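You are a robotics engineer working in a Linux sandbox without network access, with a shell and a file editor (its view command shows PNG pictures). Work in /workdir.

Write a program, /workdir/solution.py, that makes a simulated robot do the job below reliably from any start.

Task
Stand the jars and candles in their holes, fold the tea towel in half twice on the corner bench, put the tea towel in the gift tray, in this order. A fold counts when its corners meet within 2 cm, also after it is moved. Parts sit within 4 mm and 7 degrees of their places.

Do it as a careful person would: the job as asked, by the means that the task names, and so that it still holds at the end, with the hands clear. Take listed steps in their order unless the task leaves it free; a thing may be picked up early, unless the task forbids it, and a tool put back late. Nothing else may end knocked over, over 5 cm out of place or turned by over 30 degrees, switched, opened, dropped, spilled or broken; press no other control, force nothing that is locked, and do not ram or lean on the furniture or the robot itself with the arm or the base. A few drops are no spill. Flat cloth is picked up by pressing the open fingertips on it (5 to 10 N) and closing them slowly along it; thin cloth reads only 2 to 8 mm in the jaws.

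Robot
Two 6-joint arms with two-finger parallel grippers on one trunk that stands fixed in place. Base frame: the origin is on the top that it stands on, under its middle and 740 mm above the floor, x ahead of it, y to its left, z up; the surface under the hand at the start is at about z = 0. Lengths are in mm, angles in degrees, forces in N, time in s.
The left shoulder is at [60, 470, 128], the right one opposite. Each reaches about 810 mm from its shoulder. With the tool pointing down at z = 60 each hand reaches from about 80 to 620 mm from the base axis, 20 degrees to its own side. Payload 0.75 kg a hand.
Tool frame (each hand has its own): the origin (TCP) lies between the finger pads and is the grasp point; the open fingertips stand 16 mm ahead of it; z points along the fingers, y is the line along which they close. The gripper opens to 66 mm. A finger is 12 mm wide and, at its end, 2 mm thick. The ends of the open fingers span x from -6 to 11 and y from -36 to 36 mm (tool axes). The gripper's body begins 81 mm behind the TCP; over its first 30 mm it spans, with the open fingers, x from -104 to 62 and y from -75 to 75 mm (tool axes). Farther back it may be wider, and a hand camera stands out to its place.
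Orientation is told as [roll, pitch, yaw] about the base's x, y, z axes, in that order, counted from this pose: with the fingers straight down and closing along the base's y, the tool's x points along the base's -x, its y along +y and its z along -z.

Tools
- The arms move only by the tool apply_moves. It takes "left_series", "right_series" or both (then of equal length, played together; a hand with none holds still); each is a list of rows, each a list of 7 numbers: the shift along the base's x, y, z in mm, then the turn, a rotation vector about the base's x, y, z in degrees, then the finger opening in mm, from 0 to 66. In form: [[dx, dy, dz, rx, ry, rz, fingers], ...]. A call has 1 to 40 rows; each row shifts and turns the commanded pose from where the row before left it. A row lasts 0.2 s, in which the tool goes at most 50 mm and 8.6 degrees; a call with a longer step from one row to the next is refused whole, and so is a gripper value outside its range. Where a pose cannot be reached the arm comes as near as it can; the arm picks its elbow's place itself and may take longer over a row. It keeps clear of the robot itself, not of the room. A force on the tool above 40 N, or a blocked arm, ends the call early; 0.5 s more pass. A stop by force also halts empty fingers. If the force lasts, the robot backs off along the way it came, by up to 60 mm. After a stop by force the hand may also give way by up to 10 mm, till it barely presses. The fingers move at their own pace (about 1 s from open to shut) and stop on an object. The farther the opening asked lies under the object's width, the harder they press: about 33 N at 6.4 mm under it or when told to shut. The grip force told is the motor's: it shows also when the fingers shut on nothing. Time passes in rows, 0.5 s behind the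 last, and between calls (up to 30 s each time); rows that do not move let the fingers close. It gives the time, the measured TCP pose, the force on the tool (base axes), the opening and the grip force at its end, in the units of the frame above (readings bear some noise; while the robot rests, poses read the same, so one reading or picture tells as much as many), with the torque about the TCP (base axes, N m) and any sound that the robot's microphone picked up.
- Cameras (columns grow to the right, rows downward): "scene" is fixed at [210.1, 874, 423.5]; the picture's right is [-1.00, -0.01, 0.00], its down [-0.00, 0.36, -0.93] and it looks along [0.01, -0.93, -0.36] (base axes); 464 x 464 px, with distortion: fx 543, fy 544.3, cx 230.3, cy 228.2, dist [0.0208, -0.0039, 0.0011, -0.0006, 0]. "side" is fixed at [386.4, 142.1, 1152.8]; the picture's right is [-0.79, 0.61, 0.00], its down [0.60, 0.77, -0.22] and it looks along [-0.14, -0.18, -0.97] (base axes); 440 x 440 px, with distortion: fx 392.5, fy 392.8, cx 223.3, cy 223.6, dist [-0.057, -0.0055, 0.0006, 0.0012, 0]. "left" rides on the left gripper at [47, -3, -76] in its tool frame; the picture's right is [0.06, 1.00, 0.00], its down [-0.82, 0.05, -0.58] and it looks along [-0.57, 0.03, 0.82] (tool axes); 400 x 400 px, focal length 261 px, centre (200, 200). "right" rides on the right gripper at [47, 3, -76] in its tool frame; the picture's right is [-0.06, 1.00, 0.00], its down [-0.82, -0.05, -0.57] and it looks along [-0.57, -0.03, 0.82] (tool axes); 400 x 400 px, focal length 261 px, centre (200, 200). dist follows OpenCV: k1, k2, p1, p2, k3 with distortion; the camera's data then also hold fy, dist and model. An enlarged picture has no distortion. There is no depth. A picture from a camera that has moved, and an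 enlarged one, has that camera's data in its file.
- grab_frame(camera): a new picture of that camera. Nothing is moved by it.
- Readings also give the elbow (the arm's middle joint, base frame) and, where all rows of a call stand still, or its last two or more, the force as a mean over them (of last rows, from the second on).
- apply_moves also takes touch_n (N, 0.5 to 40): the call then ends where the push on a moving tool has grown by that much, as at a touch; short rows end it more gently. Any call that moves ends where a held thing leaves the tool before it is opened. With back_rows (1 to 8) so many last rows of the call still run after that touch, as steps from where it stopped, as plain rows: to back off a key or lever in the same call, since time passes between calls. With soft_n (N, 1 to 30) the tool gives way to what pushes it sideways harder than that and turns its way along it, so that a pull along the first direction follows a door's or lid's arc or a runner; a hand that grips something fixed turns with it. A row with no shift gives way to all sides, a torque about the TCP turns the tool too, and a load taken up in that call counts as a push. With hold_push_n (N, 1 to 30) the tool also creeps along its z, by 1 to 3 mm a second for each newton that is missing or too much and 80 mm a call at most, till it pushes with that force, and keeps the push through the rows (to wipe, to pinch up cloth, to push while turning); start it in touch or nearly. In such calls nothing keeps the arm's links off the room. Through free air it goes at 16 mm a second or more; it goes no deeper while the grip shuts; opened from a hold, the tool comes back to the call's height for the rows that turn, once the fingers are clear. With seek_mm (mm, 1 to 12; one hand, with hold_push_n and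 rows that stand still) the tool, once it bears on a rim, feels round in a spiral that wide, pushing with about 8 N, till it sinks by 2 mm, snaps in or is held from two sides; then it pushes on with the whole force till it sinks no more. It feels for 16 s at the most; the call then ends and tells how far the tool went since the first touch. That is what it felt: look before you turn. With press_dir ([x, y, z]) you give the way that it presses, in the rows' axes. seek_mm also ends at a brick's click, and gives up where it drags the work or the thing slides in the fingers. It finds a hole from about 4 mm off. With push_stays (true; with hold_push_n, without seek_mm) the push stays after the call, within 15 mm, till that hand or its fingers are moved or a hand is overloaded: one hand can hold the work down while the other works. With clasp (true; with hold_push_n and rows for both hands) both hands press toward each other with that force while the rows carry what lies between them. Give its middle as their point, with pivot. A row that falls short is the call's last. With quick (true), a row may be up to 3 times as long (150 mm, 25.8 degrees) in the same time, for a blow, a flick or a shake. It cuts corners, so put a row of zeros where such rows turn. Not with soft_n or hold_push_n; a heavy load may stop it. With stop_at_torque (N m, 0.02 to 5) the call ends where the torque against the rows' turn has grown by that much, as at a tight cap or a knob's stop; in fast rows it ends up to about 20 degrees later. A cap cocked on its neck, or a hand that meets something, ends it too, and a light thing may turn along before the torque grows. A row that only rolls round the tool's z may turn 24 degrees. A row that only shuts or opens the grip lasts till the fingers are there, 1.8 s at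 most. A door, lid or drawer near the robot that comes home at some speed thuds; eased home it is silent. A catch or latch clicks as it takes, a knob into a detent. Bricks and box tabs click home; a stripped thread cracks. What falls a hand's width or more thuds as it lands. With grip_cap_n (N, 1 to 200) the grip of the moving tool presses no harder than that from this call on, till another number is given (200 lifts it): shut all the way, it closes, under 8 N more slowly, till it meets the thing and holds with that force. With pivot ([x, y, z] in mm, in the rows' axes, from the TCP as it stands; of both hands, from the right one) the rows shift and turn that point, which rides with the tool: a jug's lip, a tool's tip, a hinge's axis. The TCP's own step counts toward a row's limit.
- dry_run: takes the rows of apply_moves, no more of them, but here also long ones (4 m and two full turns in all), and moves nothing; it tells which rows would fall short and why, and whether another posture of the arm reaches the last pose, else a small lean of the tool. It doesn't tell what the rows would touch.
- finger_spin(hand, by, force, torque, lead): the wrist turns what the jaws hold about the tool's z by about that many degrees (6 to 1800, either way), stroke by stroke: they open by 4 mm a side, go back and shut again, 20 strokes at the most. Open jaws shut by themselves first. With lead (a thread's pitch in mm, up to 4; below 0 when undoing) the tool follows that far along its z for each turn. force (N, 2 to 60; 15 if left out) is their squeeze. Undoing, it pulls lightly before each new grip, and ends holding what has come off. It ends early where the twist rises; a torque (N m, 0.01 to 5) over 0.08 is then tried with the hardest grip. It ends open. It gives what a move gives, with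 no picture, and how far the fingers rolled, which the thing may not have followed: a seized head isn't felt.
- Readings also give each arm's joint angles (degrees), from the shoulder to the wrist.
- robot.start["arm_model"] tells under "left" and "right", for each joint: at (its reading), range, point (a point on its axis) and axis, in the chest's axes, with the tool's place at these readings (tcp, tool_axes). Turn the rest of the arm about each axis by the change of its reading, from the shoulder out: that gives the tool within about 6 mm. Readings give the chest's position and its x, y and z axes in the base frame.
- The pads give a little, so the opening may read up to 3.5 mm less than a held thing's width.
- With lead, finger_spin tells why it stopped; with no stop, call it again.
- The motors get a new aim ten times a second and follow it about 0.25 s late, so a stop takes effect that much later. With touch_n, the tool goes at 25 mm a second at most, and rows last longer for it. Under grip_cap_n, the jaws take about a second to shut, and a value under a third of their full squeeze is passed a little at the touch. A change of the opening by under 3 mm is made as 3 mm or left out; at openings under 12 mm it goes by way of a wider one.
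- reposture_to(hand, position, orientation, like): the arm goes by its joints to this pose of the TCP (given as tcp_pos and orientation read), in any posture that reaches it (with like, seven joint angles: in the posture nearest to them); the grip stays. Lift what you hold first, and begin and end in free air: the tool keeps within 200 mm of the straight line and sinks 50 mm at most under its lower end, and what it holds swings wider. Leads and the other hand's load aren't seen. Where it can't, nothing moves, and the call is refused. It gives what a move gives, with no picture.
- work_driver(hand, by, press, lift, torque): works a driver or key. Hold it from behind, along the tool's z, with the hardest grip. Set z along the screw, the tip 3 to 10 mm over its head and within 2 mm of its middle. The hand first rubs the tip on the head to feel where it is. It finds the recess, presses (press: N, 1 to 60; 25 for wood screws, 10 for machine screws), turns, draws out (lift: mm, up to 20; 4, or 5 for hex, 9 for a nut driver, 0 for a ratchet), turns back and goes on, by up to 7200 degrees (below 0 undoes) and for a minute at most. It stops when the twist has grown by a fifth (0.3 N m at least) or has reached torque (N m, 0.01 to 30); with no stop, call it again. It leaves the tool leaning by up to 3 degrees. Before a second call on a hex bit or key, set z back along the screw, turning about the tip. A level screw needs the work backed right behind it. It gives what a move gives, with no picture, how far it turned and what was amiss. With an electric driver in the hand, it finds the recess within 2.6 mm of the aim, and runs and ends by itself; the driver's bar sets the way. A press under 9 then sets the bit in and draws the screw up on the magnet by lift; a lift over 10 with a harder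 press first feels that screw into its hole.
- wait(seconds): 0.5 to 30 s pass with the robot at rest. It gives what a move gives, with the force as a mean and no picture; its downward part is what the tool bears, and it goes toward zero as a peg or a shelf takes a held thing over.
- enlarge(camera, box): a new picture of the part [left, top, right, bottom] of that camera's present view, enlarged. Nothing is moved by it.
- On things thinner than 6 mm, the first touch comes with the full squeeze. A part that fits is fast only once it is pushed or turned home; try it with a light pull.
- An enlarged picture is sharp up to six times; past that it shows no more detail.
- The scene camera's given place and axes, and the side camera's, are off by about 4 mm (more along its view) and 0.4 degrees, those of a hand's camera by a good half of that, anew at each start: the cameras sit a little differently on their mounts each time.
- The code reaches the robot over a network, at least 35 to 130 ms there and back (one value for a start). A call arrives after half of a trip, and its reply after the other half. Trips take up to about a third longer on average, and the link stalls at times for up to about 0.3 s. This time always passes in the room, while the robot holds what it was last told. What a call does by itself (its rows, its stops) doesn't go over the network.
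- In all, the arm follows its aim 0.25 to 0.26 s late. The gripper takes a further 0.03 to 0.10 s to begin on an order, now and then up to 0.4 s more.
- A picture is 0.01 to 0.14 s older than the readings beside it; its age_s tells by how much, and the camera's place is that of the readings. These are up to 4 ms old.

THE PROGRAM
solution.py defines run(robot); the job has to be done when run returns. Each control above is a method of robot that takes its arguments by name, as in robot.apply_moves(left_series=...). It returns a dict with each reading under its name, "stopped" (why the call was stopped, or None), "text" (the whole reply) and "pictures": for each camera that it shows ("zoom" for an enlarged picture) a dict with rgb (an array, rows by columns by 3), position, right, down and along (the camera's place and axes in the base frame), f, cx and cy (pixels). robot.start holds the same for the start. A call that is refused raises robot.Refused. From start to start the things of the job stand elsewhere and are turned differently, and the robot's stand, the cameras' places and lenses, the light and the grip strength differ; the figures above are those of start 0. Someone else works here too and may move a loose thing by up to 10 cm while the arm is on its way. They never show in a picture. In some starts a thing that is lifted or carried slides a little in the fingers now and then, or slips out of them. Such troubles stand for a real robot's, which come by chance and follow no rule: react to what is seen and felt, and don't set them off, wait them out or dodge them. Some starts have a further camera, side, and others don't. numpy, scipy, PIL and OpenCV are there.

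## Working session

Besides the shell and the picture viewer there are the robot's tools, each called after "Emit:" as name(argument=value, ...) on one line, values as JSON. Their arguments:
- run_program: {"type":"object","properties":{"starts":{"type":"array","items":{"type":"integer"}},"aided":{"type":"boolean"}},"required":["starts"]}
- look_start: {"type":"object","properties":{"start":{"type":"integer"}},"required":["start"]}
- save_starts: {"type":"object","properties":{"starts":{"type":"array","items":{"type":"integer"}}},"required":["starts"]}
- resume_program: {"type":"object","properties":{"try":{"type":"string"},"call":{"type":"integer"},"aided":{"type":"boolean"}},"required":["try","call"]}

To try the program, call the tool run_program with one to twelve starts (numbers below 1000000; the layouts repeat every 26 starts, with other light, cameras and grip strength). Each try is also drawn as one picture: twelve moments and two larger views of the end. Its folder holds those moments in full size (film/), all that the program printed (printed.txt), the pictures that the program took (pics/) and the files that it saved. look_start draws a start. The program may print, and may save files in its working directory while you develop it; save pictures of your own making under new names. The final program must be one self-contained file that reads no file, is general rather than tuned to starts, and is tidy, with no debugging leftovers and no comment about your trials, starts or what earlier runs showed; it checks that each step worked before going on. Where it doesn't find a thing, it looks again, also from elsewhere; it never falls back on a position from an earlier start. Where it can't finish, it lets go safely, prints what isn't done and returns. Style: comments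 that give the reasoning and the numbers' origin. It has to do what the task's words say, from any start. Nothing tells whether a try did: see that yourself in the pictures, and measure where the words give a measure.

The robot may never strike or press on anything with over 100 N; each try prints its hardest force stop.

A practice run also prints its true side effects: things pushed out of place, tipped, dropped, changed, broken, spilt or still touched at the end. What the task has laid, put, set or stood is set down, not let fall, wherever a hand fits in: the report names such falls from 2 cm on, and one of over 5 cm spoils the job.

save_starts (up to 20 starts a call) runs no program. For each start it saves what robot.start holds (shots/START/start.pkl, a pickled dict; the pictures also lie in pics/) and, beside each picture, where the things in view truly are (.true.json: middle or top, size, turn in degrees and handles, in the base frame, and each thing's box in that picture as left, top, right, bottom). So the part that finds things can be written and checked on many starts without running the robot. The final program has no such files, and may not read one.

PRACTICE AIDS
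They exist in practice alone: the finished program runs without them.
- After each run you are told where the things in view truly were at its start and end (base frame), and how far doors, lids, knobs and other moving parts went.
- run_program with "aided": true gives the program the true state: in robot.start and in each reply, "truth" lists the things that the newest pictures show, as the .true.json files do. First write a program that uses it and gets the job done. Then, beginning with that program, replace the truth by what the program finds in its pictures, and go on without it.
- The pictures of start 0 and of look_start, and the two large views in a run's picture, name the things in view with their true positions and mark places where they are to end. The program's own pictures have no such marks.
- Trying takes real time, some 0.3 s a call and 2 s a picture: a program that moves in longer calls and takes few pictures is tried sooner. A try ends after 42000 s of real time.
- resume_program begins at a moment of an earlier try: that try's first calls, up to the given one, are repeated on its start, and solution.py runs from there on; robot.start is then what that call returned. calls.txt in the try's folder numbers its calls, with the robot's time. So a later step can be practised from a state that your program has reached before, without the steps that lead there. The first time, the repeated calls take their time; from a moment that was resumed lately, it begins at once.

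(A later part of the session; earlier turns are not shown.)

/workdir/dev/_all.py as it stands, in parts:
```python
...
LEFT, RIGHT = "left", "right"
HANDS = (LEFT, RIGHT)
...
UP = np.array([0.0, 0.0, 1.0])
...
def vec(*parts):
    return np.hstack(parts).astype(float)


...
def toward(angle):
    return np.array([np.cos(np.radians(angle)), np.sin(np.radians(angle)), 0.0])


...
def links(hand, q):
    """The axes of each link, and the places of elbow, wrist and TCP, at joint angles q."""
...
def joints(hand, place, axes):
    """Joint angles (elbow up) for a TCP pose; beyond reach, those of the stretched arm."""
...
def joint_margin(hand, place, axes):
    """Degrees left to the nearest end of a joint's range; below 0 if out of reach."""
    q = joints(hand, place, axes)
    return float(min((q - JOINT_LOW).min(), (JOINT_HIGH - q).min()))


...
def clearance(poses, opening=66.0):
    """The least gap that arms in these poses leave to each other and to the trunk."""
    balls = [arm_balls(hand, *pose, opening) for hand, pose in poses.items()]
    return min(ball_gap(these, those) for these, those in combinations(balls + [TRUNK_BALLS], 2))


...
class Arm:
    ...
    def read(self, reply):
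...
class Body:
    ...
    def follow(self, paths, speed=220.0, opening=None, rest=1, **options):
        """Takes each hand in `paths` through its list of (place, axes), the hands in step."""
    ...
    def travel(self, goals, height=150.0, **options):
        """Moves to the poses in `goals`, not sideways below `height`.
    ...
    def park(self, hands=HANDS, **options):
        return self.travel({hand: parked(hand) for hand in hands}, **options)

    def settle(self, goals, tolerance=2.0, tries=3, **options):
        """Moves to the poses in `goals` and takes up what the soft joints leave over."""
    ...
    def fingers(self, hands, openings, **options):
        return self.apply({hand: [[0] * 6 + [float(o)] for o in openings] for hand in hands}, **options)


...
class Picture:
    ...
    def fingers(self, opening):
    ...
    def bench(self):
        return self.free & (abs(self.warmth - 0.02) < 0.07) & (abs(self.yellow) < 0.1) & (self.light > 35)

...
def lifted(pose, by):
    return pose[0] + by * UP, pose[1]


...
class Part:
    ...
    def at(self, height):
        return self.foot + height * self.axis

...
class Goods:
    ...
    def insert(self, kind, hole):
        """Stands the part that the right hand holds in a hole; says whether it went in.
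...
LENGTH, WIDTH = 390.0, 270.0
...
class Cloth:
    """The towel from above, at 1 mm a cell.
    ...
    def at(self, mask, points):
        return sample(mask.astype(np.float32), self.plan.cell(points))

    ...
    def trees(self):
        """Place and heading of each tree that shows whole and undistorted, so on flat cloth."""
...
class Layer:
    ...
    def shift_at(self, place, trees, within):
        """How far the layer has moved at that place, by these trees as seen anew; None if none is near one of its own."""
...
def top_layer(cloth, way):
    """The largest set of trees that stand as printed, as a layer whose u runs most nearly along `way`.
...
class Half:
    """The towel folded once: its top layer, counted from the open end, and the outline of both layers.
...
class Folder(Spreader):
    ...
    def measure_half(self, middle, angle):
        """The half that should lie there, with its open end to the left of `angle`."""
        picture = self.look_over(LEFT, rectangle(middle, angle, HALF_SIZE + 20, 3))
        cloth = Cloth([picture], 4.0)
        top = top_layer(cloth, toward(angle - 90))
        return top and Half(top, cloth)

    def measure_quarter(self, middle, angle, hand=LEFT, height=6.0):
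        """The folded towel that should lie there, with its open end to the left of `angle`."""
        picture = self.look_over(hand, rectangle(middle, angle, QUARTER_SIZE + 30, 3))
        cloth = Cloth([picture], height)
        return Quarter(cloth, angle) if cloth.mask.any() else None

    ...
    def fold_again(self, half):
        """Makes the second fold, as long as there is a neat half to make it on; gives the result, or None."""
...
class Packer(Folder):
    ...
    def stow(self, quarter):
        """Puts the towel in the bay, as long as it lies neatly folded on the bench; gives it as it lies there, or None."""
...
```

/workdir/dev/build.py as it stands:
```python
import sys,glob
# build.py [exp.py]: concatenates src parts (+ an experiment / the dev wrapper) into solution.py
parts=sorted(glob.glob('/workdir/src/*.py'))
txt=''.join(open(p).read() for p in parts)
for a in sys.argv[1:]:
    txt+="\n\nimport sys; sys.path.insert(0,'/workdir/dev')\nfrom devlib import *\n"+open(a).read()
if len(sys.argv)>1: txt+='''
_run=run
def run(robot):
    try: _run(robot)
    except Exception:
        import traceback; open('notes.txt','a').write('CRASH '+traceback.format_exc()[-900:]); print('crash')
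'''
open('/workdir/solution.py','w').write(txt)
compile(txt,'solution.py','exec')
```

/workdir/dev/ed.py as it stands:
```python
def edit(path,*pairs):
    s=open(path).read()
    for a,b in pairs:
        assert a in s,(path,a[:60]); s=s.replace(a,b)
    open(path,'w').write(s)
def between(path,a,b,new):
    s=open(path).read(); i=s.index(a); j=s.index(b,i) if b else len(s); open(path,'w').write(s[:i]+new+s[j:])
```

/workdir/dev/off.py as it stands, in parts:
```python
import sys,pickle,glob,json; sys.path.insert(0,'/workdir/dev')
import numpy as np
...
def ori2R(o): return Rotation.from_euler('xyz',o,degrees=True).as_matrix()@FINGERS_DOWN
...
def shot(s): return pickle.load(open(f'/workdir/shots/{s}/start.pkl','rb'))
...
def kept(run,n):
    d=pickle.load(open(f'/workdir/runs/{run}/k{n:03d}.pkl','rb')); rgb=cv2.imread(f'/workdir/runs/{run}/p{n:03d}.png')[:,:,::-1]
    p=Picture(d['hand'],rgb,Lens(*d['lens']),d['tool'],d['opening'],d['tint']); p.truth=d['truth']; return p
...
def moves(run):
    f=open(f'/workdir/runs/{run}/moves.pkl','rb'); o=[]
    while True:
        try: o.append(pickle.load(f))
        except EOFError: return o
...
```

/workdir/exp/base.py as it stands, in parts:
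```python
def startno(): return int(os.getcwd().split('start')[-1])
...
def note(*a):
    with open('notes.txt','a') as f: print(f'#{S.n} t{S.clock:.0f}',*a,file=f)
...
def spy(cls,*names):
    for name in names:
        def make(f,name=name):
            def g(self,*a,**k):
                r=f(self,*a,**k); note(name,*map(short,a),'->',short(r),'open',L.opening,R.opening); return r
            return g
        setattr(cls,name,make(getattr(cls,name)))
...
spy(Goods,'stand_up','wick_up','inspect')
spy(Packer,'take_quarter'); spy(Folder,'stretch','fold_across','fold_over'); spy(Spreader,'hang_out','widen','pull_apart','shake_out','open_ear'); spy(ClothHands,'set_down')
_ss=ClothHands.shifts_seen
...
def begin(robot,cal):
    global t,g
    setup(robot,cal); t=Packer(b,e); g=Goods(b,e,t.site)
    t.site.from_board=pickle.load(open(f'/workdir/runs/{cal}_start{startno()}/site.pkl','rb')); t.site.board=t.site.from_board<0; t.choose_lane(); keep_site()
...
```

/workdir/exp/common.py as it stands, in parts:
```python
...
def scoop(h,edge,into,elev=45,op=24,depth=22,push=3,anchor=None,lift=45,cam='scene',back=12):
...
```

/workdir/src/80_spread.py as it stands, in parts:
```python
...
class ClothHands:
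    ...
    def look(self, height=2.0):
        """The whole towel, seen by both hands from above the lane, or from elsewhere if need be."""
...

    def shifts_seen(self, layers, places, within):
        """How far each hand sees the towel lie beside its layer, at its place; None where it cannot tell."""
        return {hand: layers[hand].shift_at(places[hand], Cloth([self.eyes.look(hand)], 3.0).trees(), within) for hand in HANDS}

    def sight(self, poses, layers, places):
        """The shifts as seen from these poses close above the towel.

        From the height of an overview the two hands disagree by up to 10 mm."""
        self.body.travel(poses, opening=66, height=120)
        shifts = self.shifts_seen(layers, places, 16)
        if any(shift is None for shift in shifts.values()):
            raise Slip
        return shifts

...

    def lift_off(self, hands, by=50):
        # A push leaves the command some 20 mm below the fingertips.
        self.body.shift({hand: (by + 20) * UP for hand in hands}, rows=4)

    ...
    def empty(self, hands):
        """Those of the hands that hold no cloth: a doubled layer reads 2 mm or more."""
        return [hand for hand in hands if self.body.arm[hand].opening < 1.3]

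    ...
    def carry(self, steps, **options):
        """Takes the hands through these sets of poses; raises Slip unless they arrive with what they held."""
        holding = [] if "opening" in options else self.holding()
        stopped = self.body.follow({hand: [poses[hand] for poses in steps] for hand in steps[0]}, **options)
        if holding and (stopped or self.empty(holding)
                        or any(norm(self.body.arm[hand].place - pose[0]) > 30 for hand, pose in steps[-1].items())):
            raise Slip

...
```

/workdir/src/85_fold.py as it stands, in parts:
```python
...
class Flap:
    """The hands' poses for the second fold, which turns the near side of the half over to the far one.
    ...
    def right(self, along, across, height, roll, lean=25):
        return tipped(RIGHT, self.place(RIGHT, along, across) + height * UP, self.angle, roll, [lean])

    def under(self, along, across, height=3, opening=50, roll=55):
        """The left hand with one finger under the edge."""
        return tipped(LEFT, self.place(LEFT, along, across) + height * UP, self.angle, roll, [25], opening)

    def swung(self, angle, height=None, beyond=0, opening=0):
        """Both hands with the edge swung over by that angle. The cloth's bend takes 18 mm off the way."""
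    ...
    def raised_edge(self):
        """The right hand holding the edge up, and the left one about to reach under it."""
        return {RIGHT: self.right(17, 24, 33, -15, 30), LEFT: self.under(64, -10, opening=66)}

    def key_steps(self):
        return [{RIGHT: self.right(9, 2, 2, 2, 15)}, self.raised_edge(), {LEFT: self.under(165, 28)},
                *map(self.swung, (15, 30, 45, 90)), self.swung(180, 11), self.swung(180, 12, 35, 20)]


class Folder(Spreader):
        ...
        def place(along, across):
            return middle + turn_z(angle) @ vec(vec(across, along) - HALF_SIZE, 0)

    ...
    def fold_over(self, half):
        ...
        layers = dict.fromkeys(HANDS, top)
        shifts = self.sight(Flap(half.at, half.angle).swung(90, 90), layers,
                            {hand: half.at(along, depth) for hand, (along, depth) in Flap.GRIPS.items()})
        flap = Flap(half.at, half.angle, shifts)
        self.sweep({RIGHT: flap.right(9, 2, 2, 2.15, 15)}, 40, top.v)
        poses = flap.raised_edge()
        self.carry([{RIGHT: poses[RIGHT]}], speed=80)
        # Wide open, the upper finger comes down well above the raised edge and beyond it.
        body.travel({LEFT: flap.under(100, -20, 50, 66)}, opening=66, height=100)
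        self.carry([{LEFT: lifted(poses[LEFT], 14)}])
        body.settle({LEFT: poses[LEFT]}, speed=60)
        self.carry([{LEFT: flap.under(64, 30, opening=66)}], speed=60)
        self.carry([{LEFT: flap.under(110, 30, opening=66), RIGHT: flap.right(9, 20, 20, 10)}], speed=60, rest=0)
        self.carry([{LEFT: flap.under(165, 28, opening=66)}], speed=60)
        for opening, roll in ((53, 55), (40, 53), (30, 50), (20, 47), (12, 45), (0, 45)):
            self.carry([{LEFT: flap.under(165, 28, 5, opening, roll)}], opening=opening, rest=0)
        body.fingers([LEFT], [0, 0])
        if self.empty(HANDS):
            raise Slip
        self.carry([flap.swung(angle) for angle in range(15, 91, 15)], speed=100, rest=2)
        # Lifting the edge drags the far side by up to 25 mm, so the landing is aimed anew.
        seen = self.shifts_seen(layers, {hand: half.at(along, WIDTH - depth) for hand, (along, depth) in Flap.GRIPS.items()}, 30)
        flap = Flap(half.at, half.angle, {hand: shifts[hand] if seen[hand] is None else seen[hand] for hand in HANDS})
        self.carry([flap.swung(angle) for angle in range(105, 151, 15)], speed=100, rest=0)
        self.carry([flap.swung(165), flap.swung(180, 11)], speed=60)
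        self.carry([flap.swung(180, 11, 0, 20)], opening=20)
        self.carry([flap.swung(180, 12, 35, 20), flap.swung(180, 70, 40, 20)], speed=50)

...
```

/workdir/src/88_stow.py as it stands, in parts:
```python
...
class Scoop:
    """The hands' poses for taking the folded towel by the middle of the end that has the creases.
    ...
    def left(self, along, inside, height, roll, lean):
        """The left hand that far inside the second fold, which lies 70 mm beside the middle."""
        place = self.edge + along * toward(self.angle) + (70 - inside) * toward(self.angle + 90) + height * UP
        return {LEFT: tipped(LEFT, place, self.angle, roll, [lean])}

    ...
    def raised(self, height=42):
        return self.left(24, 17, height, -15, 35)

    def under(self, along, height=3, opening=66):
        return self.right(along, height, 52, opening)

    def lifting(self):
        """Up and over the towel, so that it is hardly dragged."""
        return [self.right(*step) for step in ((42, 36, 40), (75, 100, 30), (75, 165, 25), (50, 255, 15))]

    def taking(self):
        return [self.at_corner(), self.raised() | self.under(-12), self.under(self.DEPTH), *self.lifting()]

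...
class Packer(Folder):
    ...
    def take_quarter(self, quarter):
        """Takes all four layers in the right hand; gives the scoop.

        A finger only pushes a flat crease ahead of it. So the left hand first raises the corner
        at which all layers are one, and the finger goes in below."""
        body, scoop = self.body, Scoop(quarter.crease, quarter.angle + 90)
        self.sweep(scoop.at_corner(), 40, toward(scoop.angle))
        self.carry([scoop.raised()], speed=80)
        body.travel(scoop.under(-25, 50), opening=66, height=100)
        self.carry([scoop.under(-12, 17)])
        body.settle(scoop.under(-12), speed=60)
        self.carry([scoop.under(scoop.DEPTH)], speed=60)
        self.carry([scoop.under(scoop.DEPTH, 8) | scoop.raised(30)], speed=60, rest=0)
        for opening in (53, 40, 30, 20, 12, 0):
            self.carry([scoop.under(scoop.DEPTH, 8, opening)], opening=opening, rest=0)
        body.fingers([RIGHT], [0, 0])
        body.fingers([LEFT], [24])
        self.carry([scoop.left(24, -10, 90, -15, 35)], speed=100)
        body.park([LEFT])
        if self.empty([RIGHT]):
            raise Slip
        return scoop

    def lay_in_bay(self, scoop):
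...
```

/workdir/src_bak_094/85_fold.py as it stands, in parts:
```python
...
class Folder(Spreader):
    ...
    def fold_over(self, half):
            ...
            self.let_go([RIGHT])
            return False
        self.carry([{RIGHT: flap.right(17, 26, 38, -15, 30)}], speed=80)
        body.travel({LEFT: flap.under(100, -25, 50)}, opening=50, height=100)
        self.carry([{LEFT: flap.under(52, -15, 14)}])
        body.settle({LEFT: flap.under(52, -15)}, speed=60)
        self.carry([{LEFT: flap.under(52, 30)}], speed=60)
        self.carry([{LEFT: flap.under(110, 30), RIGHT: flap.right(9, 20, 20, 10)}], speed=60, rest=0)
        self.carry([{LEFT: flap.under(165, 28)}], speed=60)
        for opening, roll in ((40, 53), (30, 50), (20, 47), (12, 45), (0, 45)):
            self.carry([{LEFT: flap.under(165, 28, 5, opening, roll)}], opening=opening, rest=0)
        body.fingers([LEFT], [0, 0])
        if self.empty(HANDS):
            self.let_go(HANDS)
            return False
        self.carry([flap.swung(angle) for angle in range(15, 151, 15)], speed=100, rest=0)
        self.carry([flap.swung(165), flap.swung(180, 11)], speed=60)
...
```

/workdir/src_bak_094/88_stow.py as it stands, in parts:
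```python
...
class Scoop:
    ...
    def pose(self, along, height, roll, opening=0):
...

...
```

View /workdir/viz/a.png

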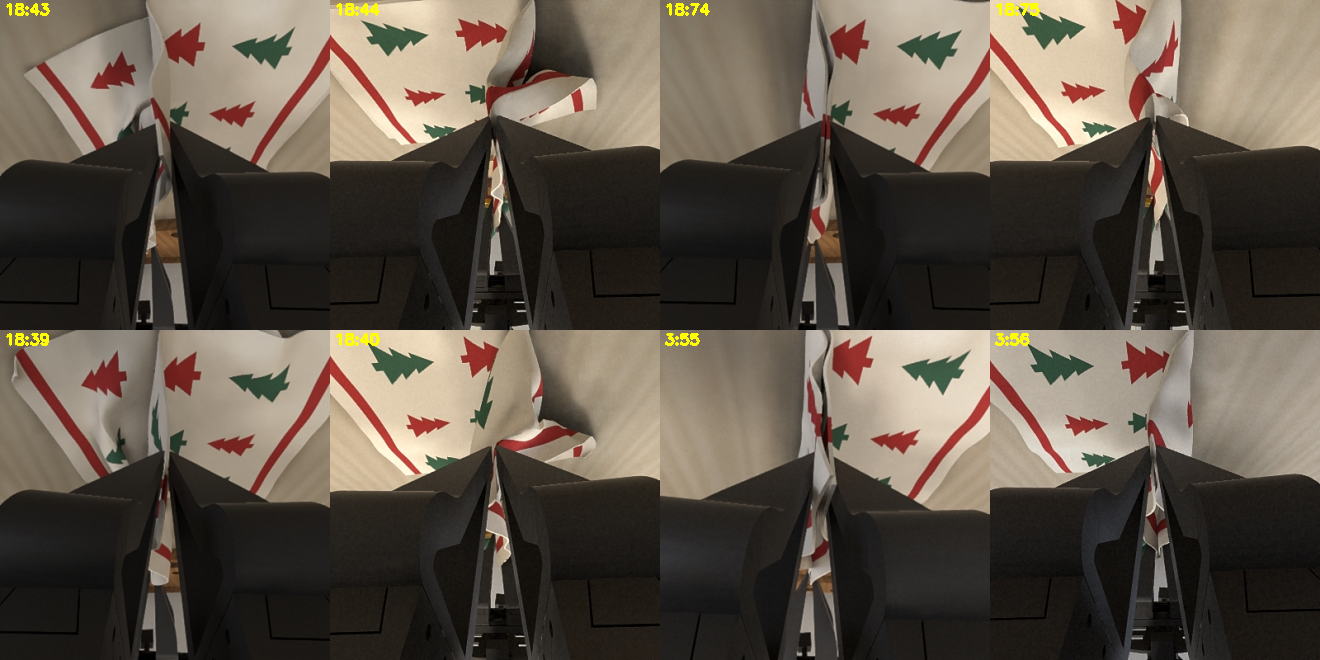

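```bash
cd /workdir && cat > /tmp/e.py <<'EOF'
import sys; sys.path.insert(0,'/workdir/dev')
from ed import *
P='/workdir/src/80_spread.py'
edit(P,
('''    def shifts_seen(self, layers, places, within):
        """How far each hand sees the towel lie beside its layer, at its place; None where it cannot tell."""
        return {hand: layers[hand].shift_at(places[hand], Cloth([self.eyes.look(hand)], 3.0).trees(), within) for hand in HANDS}
''','''    def views(self):
        return {hand: Cloth([self.eyes.look(hand)], 3.0) for hand in HANDS}

    def shifts_seen(self, views, layers, places, within):
        """How far each hand sees the towel lie beside its layer, at its place; None where it cannot tell."""
        return {hand: layers[hand].shift_at(places[hand], views[hand].trees(), within) for hand in HANDS}
'''),
("self.shifts_seen(layers, places, 16)","self.shifts_seen(self.views(), layers, places, 16)"),
('''    def lift_off(self, hands, by=50):''','''    def feel_bench(self, hand, pose):
        """How far above this pose the hand's lower fingertip just clears the bench."""
        self.carry([{hand: lifted(pose, 13)}])
        self.body.follow({hand: [lifted(pose, -9)]}, speed=15, touch_n=5, bearing=True)
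        return np.clip(self.body.arm[hand].place[2] - pose[0][2] + 1, -8, 8)

    def lift_off(self, hands, by=50):'''))
P='/workdir/src/85_fold.py'
edit(P,
("    def under(self, along, across, height=3, opening=50, roll=55):","    def under(self, along, across, height=0, opening=66, roll=55):"),
("LEFT: self.under(64, -10, opening=66)}","LEFT: self.under(50, -10)}"),
("{LEFT: self.under(165, 28)},","{LEFT: self.under(165, 28, 3, 50)},"))
between(P,"        body.travel({LEFT: flap.under(100, -20, 50, 66)}","        self.carry([flap.swung(angle) for angle in range(105",
'''        body.travel({LEFT: flap.under(100, -20, 50)}, opening=66, height=100)
        flap = Flap(half.at, half.angle, shifts | {LEFT: shifts[LEFT] + self.feel_bench(LEFT, poses[LEFT]) * UP})
        self.carry([{LEFT: flap.under(50, across)} for across in (-8, 30)], speed=60)
        self.carry([{LEFT: flap.under(110, 30, 1), RIGHT: flap.right(9, 20, 20, 10)}], speed=60, rest=0)
        self.carry([{LEFT: flap.under(165, 28, 2)}], speed=60)
        for opening, roll in ((53, 55), (40, 53), (30, 50), (20, 47), (12, 45), (0, 45)):
            self.carry([{LEFT: flap.under(165, 28, 5, opening, roll)}], opening=opening, rest=0)
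        body.fingers([LEFT], [0, 0])
        if self.empty(HANDS):
            raise Slip
        flap = Flap(half.at, half.angle, shifts)
        self.carry([flap.swung(angle) for angle in range(15, 91, 15)], speed=100, rest=2)
        views = self.views()
        near_side = [flap.place(LEFT, *spot) for spot in product(range(90, 190, 4), range(0, 80, 4))]
        if views[LEFT].at(views[LEFT].ink, np.array(near_side)).mean() > 0.03:
            # The lower layer has stayed behind, so the upper one is laid back on it.
            self.carry([flap.swung(60), flap.swung(30), flap.swung(0, 8)], speed=100)
            self.carry([flap.swung(0, 8, 0, 24)], opening=24)
            self.carry([flap.swung(0, 8, -40, 24), flap.swung(0, 70, -45, 24)], speed=50)
            raise Slip
        # Lifting the edge drags the far side by up to 25 mm, so the landing is aimed anew.
        far_side = {hand: half.at(along, WIDTH - depth) for hand, (along, depth) in Flap.GRIPS.items()}
        seen = self.shifts_seen(views, layers, far_side, 30)
        flap = Flap(half.at, half.angle, {hand: shifts[hand] if seen[hand] is None else seen[hand] for hand in HANDS})
''')
P='/workdir/src/88_stow.py'
edit(P,
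('''    def under(self, along, height=3, opening=66):
        return self.right(along, height, 52, opening)
''','''    def under(self, along, height=0, opening=66):
        return self.right(along, height, 52, opening)

    def entry(self, along, height=0):
        """The right hand near the raised corner, where the gap under the towel is widest."""
        return Scoop(self.edge + 20 * toward(self.angle + 90), self.angle).under(along, height)
'''),
("self.raised() | self.under(-12), self.under(self.DEPTH), *self.lifting()]","self.raised() | self.entry(-12, 3), self.under(self.DEPTH, 3), *self.lifting()]"))
between(P,"        self.carry([scoop.under(-12, 17)])","        return scoop\n",
'''        floor = self.feel_bench(RIGHT, scoop.entry(-12)[RIGHT])
        self.carry([scoop.entry(-10, floor), scoop.entry(scoop.DEPTH, floor), scoop.under(scoop.DEPTH, floor + 2)], speed=60)
        self.carry([scoop.under(scoop.DEPTH, floor + 7) | scoop.raised(30)], speed=60, rest=0)
        for opening in (53, 40, 30, 20, 12, 0):
            self.carry([scoop.under(scoop.DEPTH, floor + 7, opening)], opening=opening, rest=0)
        body.fingers([RIGHT], [0, 0])
        # Four layers read 3 mm or more, the upper two alone 2.5 mm or less.
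        if body.arm[RIGHT].opening < 2.75:
            self.carry([scoop.under(scoop.DEPTH, floor + 7, 30)], opening=30)
            self.carry([scoop.under(-20, floor + 7, 30), scoop.under(-30, 70, 30)], speed=60)
            self.carry([scoop.left(16, 11, 10, 3, 15)], speed=60)
            raise Slip
        body.fingers([LEFT], [24])
        self.carry([scoop.left(24, -10, 90, -15, 35)], speed=100)
        body.park([LEFT])
''')
edit('/workdir/exp/base.py',("spy(ClothHands,'set_down')","spy(ClothHands,'set_down','feel_bench')"))
EOF
python3 /tmp/e.py; cat > dev/t101.py <<'EOF'
# ink on the near side at mid-swing
import sys,re; sys.path.insert(0,'/workdir/dev')
from off import *
for d in sorted(sum([glob.glob(f'/workdir/runs/{r}_start*') for r in sys.argv[1:]],[])):
    try: lines=open(d+'/notes.txt').read().split('\n')
    except: continue
    run=d.split('/')[-1]
    for i,l in enumerate(lines):
        if ' fold_over ' in l and 'sight' in lines[i-1]:
            h=[x for x in lines[:i] if ' HALF ' in x][-1]; n=int(re.search(r'\[(\d+)\]',h).group(1)); a=float(re.search(r'\)a(-?\d+)',h).group(1))
            c=Cloth([kept(run,n)],4.0); half=Half(top_layer(c,toward(a)),c)
            v=Cloth([kept(run,int(re.search(r'\[(\d+)\]',lines[i-1]).group(1))-1)],3.0)
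            P=np.array([half.at(*s) for s in product(range(90,190,4),range(0,80,4))])
            print(run,'ink %.3f seen %.2f'%(v.at(v.ink,P).mean(),v.at(v.seen,P).mean()))
EOF
python3 dev/t101.py 116 128
```

```text
116_start12 ink 0.000 seen 0.82
116_start13 ink 0.000 seen 0.97
116_start18 ink 0.164 seen 0.98
116_start19 ink 0.000 seen 0.91
116_start2 ink 0.000 seen 0.97
116_start24 ink 0.000 seen 0.90
116_start5 ink 0.000 seen 0.92
116_start7 ink 0.000 seen 0.96
116_start9 ink 0.000 seen 0.99
128_start10 ink 0.000 seen 0.96
128_start12 ink 0.000 seen 0.86
128_start18 ink 0.107 seen 0.98
128_start18 ink 0.000 seen 0.98
128_start24 ink 0.000 seen 0.94
128_start3 ink 0.000 seen 0.90
128_start5 ink 0.000 seen 0.93
```

```bash
cd /workdir && cat > exp/e6.py <<'EOF'
def last_seen(run,call):
    import re
    l=[x for x in open(f'/workdir/runs/{run}_start{startno()}/notes.txt') if ('QUARTER' in x or ' HALF ' in x) and int(x.split()[0][1:])<=call][-1]
    m=re.search(r"\((-?\d+),(-?\d+),0\)(?:', |a)(-?\d+)",l); return 'QUARTER' in l,vec(float(m.group(1)),float(m.group(2)),0),float(m.group(3))
def run(robot):
    begin(robot,'128'); t.has_hung=True
    quarter,m,a=last_seen('128',{5:199,10:199,18:119}[startno()])
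    t.stow(t.measure_quarter(m,a) if quarter else t.fold_again(t.measure_half(m,a+90))); note('END')
EOF
python3 dev/build.py exp/base.py exp/e6.py
```

```text
(no output)
```

Emit:
resume_program(try="128_start10", call=199, aided=true)

```text
start 10: the program ran to its end; ended at 482 s after 32 calls; force stops 0; side effects: none; picture: runs/132_start10/film.png
truly, at the start (base frame, mm): gift tray middle [358.0, -174.0, 12.0], turned 144.0 degrees; jam jar middle [310.0, 367.0, 33.0], turned -83.0 degrees; jam jar middle [384.0, 376.0, 33.0], turned -83.0 degrees; jam jar middle [458.0, 396.0, 33.0], turned 84.0 degrees; beeswax candle middle [355.0, 316.0, 41.0], turned -87.0 degrees; beeswax candle middle [416.0, 328.0, 41.0], turned 104.0 degrees; beeswax candle middle [496.0, 300.0, 41.0], turned 111.0 degrees; tea towel middle [421.0, 91.0, 24.0], its own corners [[440.0, 201.0, 1.0], [372.0, 74.0, 3.0], [413.0, -22.0, 1.0], [511.0, 130.0, 22.0]], 18% lying open; corner bench top [350.0, 28.0, 0.0], turned -90.0 degrees; gift tray top [391.0, -128.0, 6.0], turned 144.0 degrees; plywood goods board middle [388.0, 344.0, 5.0], turned -83.0 degrees
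truly, at the end (base frame, mm): gift tray middle [412.0, -343.0, 12.0], turned 144.0 degrees; jam jar middle [310.0, 367.0, 33.0], turned -83.0 degrees; jam jar middle [384.0, 376.0, 33.0], turned -83.0 degrees; jam jar middle [458.0, 396.0, 33.0], turned 84.0 degrees; beeswax candle middle [355.0, 316.0, 41.0], turned -87.0 degrees; beeswax candle middle [416.0, 328.0, 41.0], turned 104.0 degrees; beeswax candle middle [496.0, 300.0, 41.0], turned 111.0 degrees; tea towel middle [445.0, -304.0, 10.0], its own corners [[482.0, -412.0, 7.0], [483.0, -411.0, 10.0], [473.0, -415.0, 10.0], [486.0, -404.0, 12.0]], 27% lying open; corner bench top [350.0, 28.0, 0.0], turned -90.0 degrees; gift tray top [445.0, -297.0, 6.0], turned 144.0 degrees; plywood goods board middle [388.0, 344.0, 5.0], turned -83.0 degrees; green t-shirt middle [428.0, 560.0, 35.0], its own corners (two of the hem, then the upper outer ends) [[331.0, 539.0, 2.0], [421.0, 525.0, 1.0], [500.0, 489.0, 1.0], [394.0, 658.0, 1.0]], the middle of its top edge [526.0, 599.0, 8.0], 22% lying open
```

Emit:
resume_program(try="128_start18", call=119, aided=true)

```text
start 18: the program ran to its end; ended at 527 s after 108 calls; force stops 0; side effects: none; picture: runs/133_start18/film.png
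truly, at the start (base frame, mm): gift tray middle [330.0, -461.0, 12.0], turned 14.0 degrees; jam jar middle [322.0, 199.0, 33.0], turned 69.0 degrees; jam jar middle [379.0, 250.0, 33.0], turned -86.0 degrees; jam jar middle [453.0, 255.0, 33.0], turned -86.0 degrees; beeswax candle middle [432.0, 181.0, 41.0], turned 150.0 degrees; beeswax candle middle [302.0, 261.0, 41.0], turned 177.0 degrees; beeswax candle middle [513.0, 250.0, 35.0], turned 13.0 degrees; tea towel middle [423.0, -45.0, 21.0], its own corners [[437.0, 71.0, 2.0], [368.0, -59.0, 1.0], [444.0, -160.0, 1.0], [454.0, 29.0, 1.0]], 24% lying open; corner bench top [350.0, -72.0, 0.0], turned -90.0 degrees; gift tray top [343.0, -516.0, 6.0], turned 14.0 degrees; plywood goods board middle [382.0, 218.0, 5.0], turned -86.0 degrees; green t-shirt middle [428.0, 460.0, 35.0], its own corners (two of the hem, then the upper outer ends) [[331.0, 439.0, 2.0], [421.0, 425.0, 1.0], [500.0, 389.0, 1.0], [394.0, 558.0, 1.0]], the middle of its top edge [526.0, 499.0, 8.0], 22% lying open
truly, at the end (base frame, mm): gift tray middle [330.0, -461.0, 12.0], turned 14.0 degrees; jam jar middle [322.0, 199.0, 33.0], turned 69.0 degrees; jam jar middle [379.0, 250.0, 33.0], turned -86.0 degrees; jam jar middle [453.0, 255.0, 33.0], turned -86.0 degrees; beeswax candle middle [432.0, 181.0, 41.0], turned 150.0 degrees; beeswax candle middle [302.0, 261.0, 41.0], turned 177.0 degrees; beeswax candle middle [513.0, 250.0, 35.0], turned 13.0 degrees; tea towel middle [341.0, -518.0, 11.0], its own corners [[242.0, -460.0, 7.0], [238.0, -468.0, 10.0], [242.0, -465.0, 16.0], [238.0, -487.0, 19.0]], 26% lying open; corner bench top [350.0, -72.0, 0.0], turned -90.0 degrees; gift tray top [343.0, -516.0, 6.0], turned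 14.0 degrees; green t-shirt middle [428.0, 460.0, 35.0], its own corners (two of the hem, then the upper outer ends) [[331.0, 439.0, 2.0], [421.0, 425.0, 1.0], [500.0, 389.0, 1.0], [394.0, 558.0, 1.0]], the middle of its top edge [526.0, 499.0, 8.0], 22% lying open; plywood goods board middle [382.0, 218.0, 5.0], turned -86.0 degrees
```

```bash
cd /workdir && cat runs/13[23]_start*/notes.txt | cut -c1-170; grep -A3 touch_ runs/13[23]_start*/log.txt | cut -c1-220
```

```text
#2 t420 QUARTER [1] ('(386,71,0)', -68, 139, 204, 0.96) (503,50,1) (501,54,5) (496,41,4) (492,54,6) gaps [6, 13, 12, 13, 11, 9]
#13 t444 STOP stopped in row 8 (right hand): the force on the tool changed by as much as was asked; the 
#13 t444 feel_bench right [(284,50,37),] -> 0.8 open 2.0 65.2
#25 t461 take_quarter Quarter -> Scoop open 24.1 3.1
#32 t482 QUARTER [3] ('(444,-301,0)', 232, 145, 200, 0.94) (482,-412,7) (483,-411,10) (473,-415,10) (486,-404,12) gaps [3, 17, 10, 10, 9, 7]
#32 t482 END
#2 t292 HALF [1] Half(351,-9,0)a-93 n9 miss14 drift2 c200/196 (494,67,1) (482,80,4) (221,86,2) (231,85,1) gaps [17, 10, 263, 261, 273, 251]
#10 t334 HALF [2] Half(355,2,0)a-93 n9 miss15 drift2 c200/194 (502,76,1) (490,90,4) (227,98,2) (237,97,1) gaps [18, 10, 265, 263, 275, 253]
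#13 t339 sight [4] -> {l:(-2,-1,0), r:(-8,4,0)} open (502,76,1) (490,90,4) (227,98,2) (237,97,1) gaps [18, 10, 265, 263, 275, 253]
#23 t362 STOP stopped in row 7 (left hand): the force on the tool changed by as much as was asked; the c
#23 t362 feel_bench left [(213,-38,37),] -> 1.5 open 65.0 2.7
#36 t378 sight [6] -> {l:(-3,-9,0), r:(-21,-5,0)} open (501,69,1) (490,81,5) (349,82,132) (351,87,122) gaps [16, 11, 193, 189, 201, 181]
#40 t387 fold_over Half(355,2,0)a-93 n9 miss15 drift2 c200/194 -> None open 20.4 19.7
#42 t392 QUARTER [7] ('(419,-8,0)', -6, 146, 206, 0.94) (500,71,1) (490,83,4) (492,76,9) (472,82,9) gaps [15, 20, 31, 8, 12, 18]
#50 t415 QUARTER [8] ('(422,-18,0)', -70, 145, 203, 0.95) (527,-60,1) (532,-46,4) (527,-52,8) (520,-33,9) gaps [15, 20, 29, 8, 10, 18]
#61 t438 STOP stopped in row 6 (right hand): the force on the tool changed by as much as was asked; the 
#61 t438 feel_bench right [(318,-36,37),] -> 3.7 open 2.1 65.0
#73 t454 take_quarter Quarter -> Scoop open 24.1 4.1
#74 t455 SLIP ['run', 'stow', 'lay_in_bay', 'carry'] 24.1 3.6
#76 t458 set_down -> None open 24.1 43.5
#78 t463 QUARTER [10] ('(419,-12,0)', -73, 146, 203, 0.95) (522,-62,1) (528,-49,4) (522,-54,8) (517,-33,9) gaps [14, 21, 30, 8, 10, 20]
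#89 t487 STOP stopped in row 6 (right hand): the force on the tool changed by as much as was asked; the 
#89 t487 feel_bench right [(315,-24,37),] -> 3.4 open 2.2 65.0
#101 t505 take_quarter Quarter -> Scoop open 24.4 4.1
#108 t527 QUARTER [12] ('(348,-517,0)', 99, 145, 206, 0.92) (242,-460,7) (238,-468,10) (242,-465,16) (238,-487,19) gaps [9, 22, 29, 7, 10, 21]
#108 t527 END
runs/132_start10/log.txt:#13 t=443.6 apply right_=10 touch_=5 r [283.3, 53.7, 38.9] [-53.6, -12.2, 127.9] F[1.7, 2.9, 1.7] o65.2 g0.0
runs/132_start10/log.txt-   TEXT ["stopped in row 8 (right hand): the force on the tool changed by as much as was asked; the commanded pose now lies on the row's line, as far along as the tool got"]
runs/132_start10/log.txt-#14 t=445.4 apply right_=6 r [323.8, 47.2, 50.3] [-53.7, -13.0, 127.3] F[1.0, 4.9, -3.3] o66.1 g0.1
runs/132_start10/log.txt-#15 t=446.1 apply right_=1 left_s=1 l [293.8, 96.9, 32.5] [-15.1, -31.7, -62.3] F[-1.6, 1.0, 1.2] o2.0 g11.9 | r [325.1, 48.1, 52.2] [-54.3, -13.1, 127.6] F[-0.5, -1.1, 1.5] o66.1 g0.0
--
runs/133_start18/log.txt:#23 t=361.9 apply left_s=8 touch_=5 l [213.8, -39.5, 35.5] [56.9, -15.8, -111.9] F[0.6, -2.3, 4.0] o65.0 g0.1
runs/133_start18/log.txt-   TEXT ["stopped in row 7 (left hand): the force on the tool changed by as much as was asked; the commanded pose now lies on the row's line, as far along as the tool got"]
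runs/133_start18/log.txt-#24 t=363.6 apply left_s=5 l [252.9, -35.9, 41.7] [55.7, -16.1, -110.4] F[-0.8, 5.2, 1.3] o65.9 g0.0
runs/133_start18/log.txt-#25 t=365.2 apply left_s=5 right_=5 l [261.3, 16.5, 46.1] [56.8, -17.1, -111.3] F[0.1, -5.2, -4.1] o65.9 g0.1 | r [222.8, -82.0, 29.6] [-10.8, -23.2, 89.6] F[1.3, 3.9, -1.3] o2.7 g9.5
--
runs/133_start18/log.txt:#61 t=437.6 apply right_=8 touch_=5 r [316.2, -32.6, 44.1] [-56.2, -13.2, 127.2] F[1.5, 3.3, -0.1] o65.0 g0.0
runs/133_start18/log.txt-   TEXT ["stopped in row 6 (right hand): the force on the tool changed by as much as was asked; the commanded pose now lies on the row's line, as far along as the tool got"]
runs/133_start18/log.txt-#62 t=439.5 apply right_=6 r [354.2, -40.8, 54.7] [-55.7, -13.1, 127.0] F[1.6, 5.1, -3.9] o65.9 g0.1
runs/133_start18/log.txt-#63 t=440.6 apply right_=2 left_s=2 l [333.4, 12.0, 34.4] [-21.3, -30.9, -55.1] F[1.5, -1.3, 2.4] o2.1 g24.9 | r [354.1, -41.3, 49.1] [-55.4, -13.1, 126.7] F[-0.7, -1.3, 1.6] o65.9 g0.0
--
runs/133_start18/log.txt:#89 t=487.4 apply right_=9 touch_=5 r [311.4, -21.2, 44.1] [-56.4, -13.3, 123.4] F[0.7, 0.2, 1.8] o65.0 g0.0
runs/133_start18/log.txt-   TEXT ["stopped in row 6 (right hand): the force on the tool changed by as much as was asked; the commanded pose now lies on the row's line, as far along as the tool got"]
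runs/133_start18/log.txt-#90 t=489.2 apply right_=6 r [351.4, -28.6, 54.1] [-56.3, -13.6, 123.4] F[1.5, 5.4, -2.7] o65.7 g0.0
runs/133_start18/log.txt-#91 t=490.3 apply right_=2 left_s=2 l [331.7, 24.0, 33.7] [-21.5, -30.6, -58.8] F[-0.7, 1.5, 2.4] o2.2 g11.0 | r [351.1, -29.0, 53.8] [-56.1, -13.6, 123.4] F[1.5, 4.6, -3.5] o65.7 g0.1
```

```bash
cd /workdir && sed -n '/^#69 /,/^#77 /p' runs/133_start18/log.txt | cut -c1-330
```

```text
#69 t=447.1 apply right_=1 r [334.1, -47.6, 25.8] [-55.6, -13.0, 127.5] F[1.8, 1.4, 3.1] o4.1 g7.1
#70 t=448.2 apply right_=2 r [333.9, -47.8, 25.5] [-55.6, -13.0, 127.5] F[0.9, 0.3, 2.7] o4.1 g7.9
#71 t=449.4 apply left_s=1 l [331.7, 12.0, 31.3] [-21.3, -30.6, -55.1] F[1.2, 0.0, 1.6] o24.1 g0.1
#72 t=451.1 apply left_s=5 l [324.6, 34.4, 107.0] [-21.2, -32.4, -55.5] F[4.2, -5.6, -1.8] o24.1 g0.1
#73 t=454.1 apply left_s=12 l [302.9, 325.9, 280.4] [-0.9, 1.8, 2.8] F[0.2, 0.0, -2.9] o24.1 g0.1
#74 t=455.4 apply right_=17 r [349.0, -47.6, 40.3] [-43.6, -14.8, 123.6] F[0.2, 2.2, -2.2] o3.6 g7.0
   TEXT ["right hand out of reach, approached as far as the arm can: row 2 (row 2: the arm can't take that pose from this posture; short by 5.0 mm and 3.0 degrees)"]
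#75 t=456.7 apply right_=1 r [349.8, -46.3, 41.6] [-43.5, -15.5, 123.3] F[0.2, 1.0, -1.2] o43.5 g0.1
#76 t=458.1 apply right_=4 r [350.4, -43.4, 110.1] [-43.4, -15.6, 123.3] F[1.3, 0.1, -3.3] o43.5 g0.1
#77 t=463.4 apply left_s=23 right_=23 l [351.9, 42.8, 312.7] [16.8, 24.4, -152.4] F[-5.1, 9.5, -5.8] o65.7 g0.1 | r [299.8, -335.0, 282.9] [-2.2, -0.5, -2.0] F[0.4, 1.2, -2.7] o65.7 g0.0
```

```bash
cd /workdir && cat > /tmp/t.py <<'EOF'
import sys,re; sys.path.insert(0,'/workdir/dev')
from off import *
m=moves('133_start18')
for name,kw,r in m:
    if abs(r['clock']-455.4)<0.1 or abs(r['clock']-448.2)<0.1:
        p=(vec(r['right_tcp_pos']),ori2R(r['right_orientation'])); print(r['right_joint angles'],joints(RIGHT,*p),clearance({RIGHT:p},4),links(RIGHT,joints(RIGHT,*p))[2]); print(np.array(kw['right_series'])[:4])
st=shot(0); print([ (j['range']) for j in st['arm_model']['right']['joints']] if 'joints' in st['arm_model']['right'] else st['arm_model']['right'].keys())
EOF
python3 /tmp/t.py; grep -h "out of reach" runs/11[3-9]_*/log.txt runs/12*/log.txt | cut -c1-220 | sort | uniq -c | sort -rn | head -30
```

```text
[62.3, 22.6, 0.0, 122.7, -146.2, 24.6, 83.2] [  62.28   22.45  122.88 -146.4    24.61   83.48] 136.17215586472096 [ 218.45 -168.42  135.6 ]
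[[0. 0. 0. 0. 0. 0. 0.]
 [0. 0. 0. 0. 0. 0. 0.]]
[58.3, 19.7, 0.0, 114.9, -87.8, 6.9, 25.5] [ 58.31  19.49 115.05 -87.49   6.92  25.26] 172.89433693982215 [ 254.59 -154.74  180.33]
[[13.72  6.15 32.94 -0.73  5.49 -0.52  0.  ]
 [ 9.26  1.17 10.37 -2.99  6.55 -0.25  0.  ]
 [ 3.68 -1.05 -5.93 -2.64  4.04 -0.21  0.  ]
 [ 3.68 -1.05 -5.93 -2.64  4.04 -0.21  0.  ]]
dict_keys(['at', 'range', 'point', 'axis', 'slides', 'tcp', 'tool_axes'])
      2    TEXT ['right hand out of reach, approached as far as the arm can: row 3 (row 3: the arm is stretched; short by 9.0 mm and 0.0 degrees)']
      1    TEXT ['right hand out of reach, approached as far as the arm can: row 7 (row 7: joint 6 at its end (1 is at the shoulder); short by 11.0 mm and 6.0 degrees)']
      1    TEXT ['right hand out of reach, approached as far as the arm can: row 4 (row 4: the arm is stretched; short by 9.0 mm and 0.0 degrees)']
      1    TEXT ['right hand out of reach, approached as far as the arm can: row 4 (row 4: the arm is stretched; short by 10.0 mm and 0.0 degrees)']
      1    TEXT ['right hand out of reach, approached as far as the arm can: row 34 (row 34: the arm is stretched; short by 11.0 mm and 0.0 degrees)']
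      1    TEXT ['right hand out of reach, approached as far as the arm can: row 3 (row 3: the arm is stretched; short by 17.0 mm and 0.0 degrees)']
      1    TEXT ['right hand out of reach, approached as far as the arm can: row 3 (row 3: the arm is stretched; short by 11.0 mm and 0.0 degrees)']
      1    TEXT ['right hand out of reach, approached as far as the arm can: row 21 (row 21: joint 5 at its end (1 is at the shoulder); short by 5.0 mm and 2.0 degrees)']
      1    TEXT ['right hand out of reach, approached as far as the arm can: row 2 (row 2: joint 2 at its end (1 is at the shoulder); short by 19.0 mm and 0.0 degrees)']
      1    TEXT ['right hand out of reach, approached as far as the arm can: row 14 (row 14: the arm is stretched; short by 7.0 mm and 1.0 degrees)']
      1    TEXT ['left hand out of reach, approached as far as the arm can: row 4 (row 4: the arm is stretched; short by 9.0 mm and 0.0 degrees)']
      1    TEXT ['left hand out of reach, approached as far as the arm can: row 4 (row 4: the arm is stretched; short by 17.0 mm and 0.0 degrees)']
      1    TEXT ['left hand out of reach, approached as far as the arm can: row 3 (row 3: the arm is stretched; short by 19.0 mm and 0.0 degrees)']
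      1    TEXT ['left hand out of reach, approached as far as the arm can: row 3 (row 3: the arm is stretched; short by 17.0 mm and 0.0 degrees)']
      1    TEXT ['left hand out of reach, approached as far as the arm can: row 3 (row 3: the arm is stretched; short by 16.0 mm and 0.0 degrees)']
      1    TEXT ['left hand out of reach, approached as far as the arm can: row 3 (row 3: the arm is stretched; short by 15.0 mm and 0.0 degrees)']
      1    TEXT ['left hand out of reach, approached as far as the arm can: row 3 (row 3: the arm is stretched; short by 10.0 mm and 0.0 degrees)']
      1    TEXT ['left hand out of reach, approached as far as the arm can: row 2 (row 2: the arm is stretched; short by 9.0 mm and 0.0 degrees)']
      1    TEXT ['left hand out of reach, approached as far as the arm can: row 11 (row 11: the arm is stretched; short by 13.0 mm and 2.0 degrees)']
```

```bash
cd /workdir && cat > /tmp/e.py <<'EOF'
import sys; sys.path.insert(0,'/workdir/dev')
from ed import *
P='/workdir/src/80_spread.py'
between(P,"    def feel_bench(","    def lift_off(",'''    def come_down(self, poses):
        """Brings the hands exactly to these poses just above the bench."""
        self.carry([{hand: lifted(pose, 14) for hand, pose in poses.items()}])
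        self.body.settle(poses, speed=60)

''')
P='/workdir/src/85_fold.py'
edit(P,
("height=0, opening=66, roll=55):","height=4, opening=66, roll=55):"),
("{LEFT: self.under(165, 28, 3, 50)},","{LEFT: self.under(165, 28, opening=50)},"),
("""        flap = Flap(half.at, half.angle, shifts | {LEFT: shifts[LEFT] + self.feel_bench(LEFT, poses[LEFT]) * UP})
        self.carry([{LEFT: flap.under(50, across)} for across in (-8, 30)], speed=60)
        self.carry([{LEFT: flap.under(110, 30, 1), RIGHT""","""        self.come_down({LEFT: poses[LEFT]})
        self.carry([{LEFT: flap.under(50, 30)}], speed=60)
        self.carry([{LEFT: flap.under(110, 30), RIGHT"""),
("flap.under(165, 28, 2)}]","flap.under(165, 28)}]"),
("""        flap = Flap(half.at, half.angle, shifts)
        self.carry([flap.swung(angle) for angle in range(15, 91""","""        self.carry([flap.swung(angle) for angle in range(15, 91"""))
P='/workdir/src/88_stow.py'
edit(P,
("def under(self, along, height=0, opening=66):","def under(self, along, height=5, opening=66):"),
("""    def entry(self, along, height=0):""","""    def entry(self, along):"""),
(".under(along, height)\n",".under(along)\n"),
("self.raised() | self.entry(-12, 3), self.under(self.DEPTH, 3),","self.raised() | self.entry(-12), self.under(self.DEPTH),"),
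("((42, 36, 40), (75, 100, 30),","((32, 22, 46), (42, 36, 40), (58, 68, 35), (75, 100, 30),"),
("""        floor = self.feel_bench(RIGHT, scoop.entry(-12)[RIGHT])
        self.carry([scoop.entry(-10, floor), scoop.entry(scoop.DEPTH, floor), scoop.under(scoop.DEPTH, floor + 2)], speed=60)
""","""        self.come_down(scoop.entry(-12))
        self.carry([scoop.entry(scoop.DEPTH), scoop.under(scoop.DEPTH)], speed=60)
"""),("floor + 7","8"))
edit('/workdir/exp/base.py',("spy(ClothHands,'set_down','feel_bench')","spy(ClothHands,'set_down')"))
EOF
python3 /tmp/e.py; sed -n '/def take_quarter/,/def lay_in/p' src/88_stow.py; cat > /tmp/t.py <<'EOF'
import sys; sys.path.insert(0,'/workdir/dev')
from off import *
for ang in (-90,-80,-70,-60):
    print('angle',ang)
    for x in (440,410,380,350,320):
        row=[]
        for y in (120,90,60,30,0,-30,-60):
            sc=Scoop(vec(x,y,0)-LENGTH/4*toward(ang+90),ang+90)
            row.append('%4.0f'%min(joint_margin(h,*p) for s in sc.taking() for h,p in s.items()))
        print(x,''.join(row))
EOF
python3 /tmp/t.py
```

```text
    def take_quarter(self, quarter):
        """Takes all four layers in the right hand; gives the scoop.

        A finger only pushes a flat crease ahead of it. So the left hand first raises the corner
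        at which all layers are one, and the finger goes in below."""
        body, scoop = self.body, Scoop(quarter.crease, quarter.angle + 90)
        self.sweep(scoop.at_corner(), 40, toward(scoop.angle))
        self.carry([scoop.raised()], speed=80)
        body.travel(scoop.under(-25, 50), opening=66, height=100)
        self.come_down(scoop.entry(-12))
        self.carry([scoop.entry(scoop.DEPTH), scoop.under(scoop.DEPTH)], speed=60)
        self.carry([scoop.under(scoop.DEPTH, 8) | scoop.raised(30)], speed=60, rest=0)
        for opening in (53, 40, 30, 20, 12, 0):
            self.carry([scoop.under(scoop.DEPTH, 8, opening)], opening=opening, rest=0)
        body.fingers([RIGHT], [0, 0])
        # Four layers read 3 mm or more, the upper two alone 2.5 mm or less.
        if body.arm[RIGHT].opening < 2.75:
            self.carry([scoop.under(scoop.DEPTH, 8, 30)], opening=30)
            self.carry([scoop.under(-20, 8, 30), scoop.under(-30, 70, 30)], speed=60)
            self.carry([scoop.left(16, 11, 10, 3, 15)], speed=60)
            raise Slip
        body.fingers([LEFT], [24])
        self.carry([scoop.left(24, -10, 90, -15, 35)], speed=100)
        body.park([LEFT])
        return scoop

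    def lay_in_bay(self, scoop):
angle -90
440   -8   5  12  20  17  14  11
410   -8  19  22  16  18  16  13
380    3   7  25  23  20  18  16
350   15  16  15  25  23  20  18
320   18  20  22  24  25  23  20
angle -80
440   15  14  12   6   6   3   6
410   19  14  14  10   8   5   7
380   16  18  12  12  10   7   5
350    7  20  17  14  12  10   8
320   15   9  19  17  15  13  11
angle -70
440    6   3   0  -2  -3  -2 -12
410    7   4   2   1   1   1  -4
380    9   7   5   4   4   4   4
350   11   9   6   4   7   4   7
320   14  11   8   6   4   5   4
angle -60
440   -6  -8 -14 -32 -27 -34 -28
410   -4  -7  -9 -18 -32 -32 -31
380   -3  -5  -5  -7 -17 -31 -34
350   -0  -2  -2  -2  -7 -16 -26
320    2   1   1   1   2  -6 -13
```

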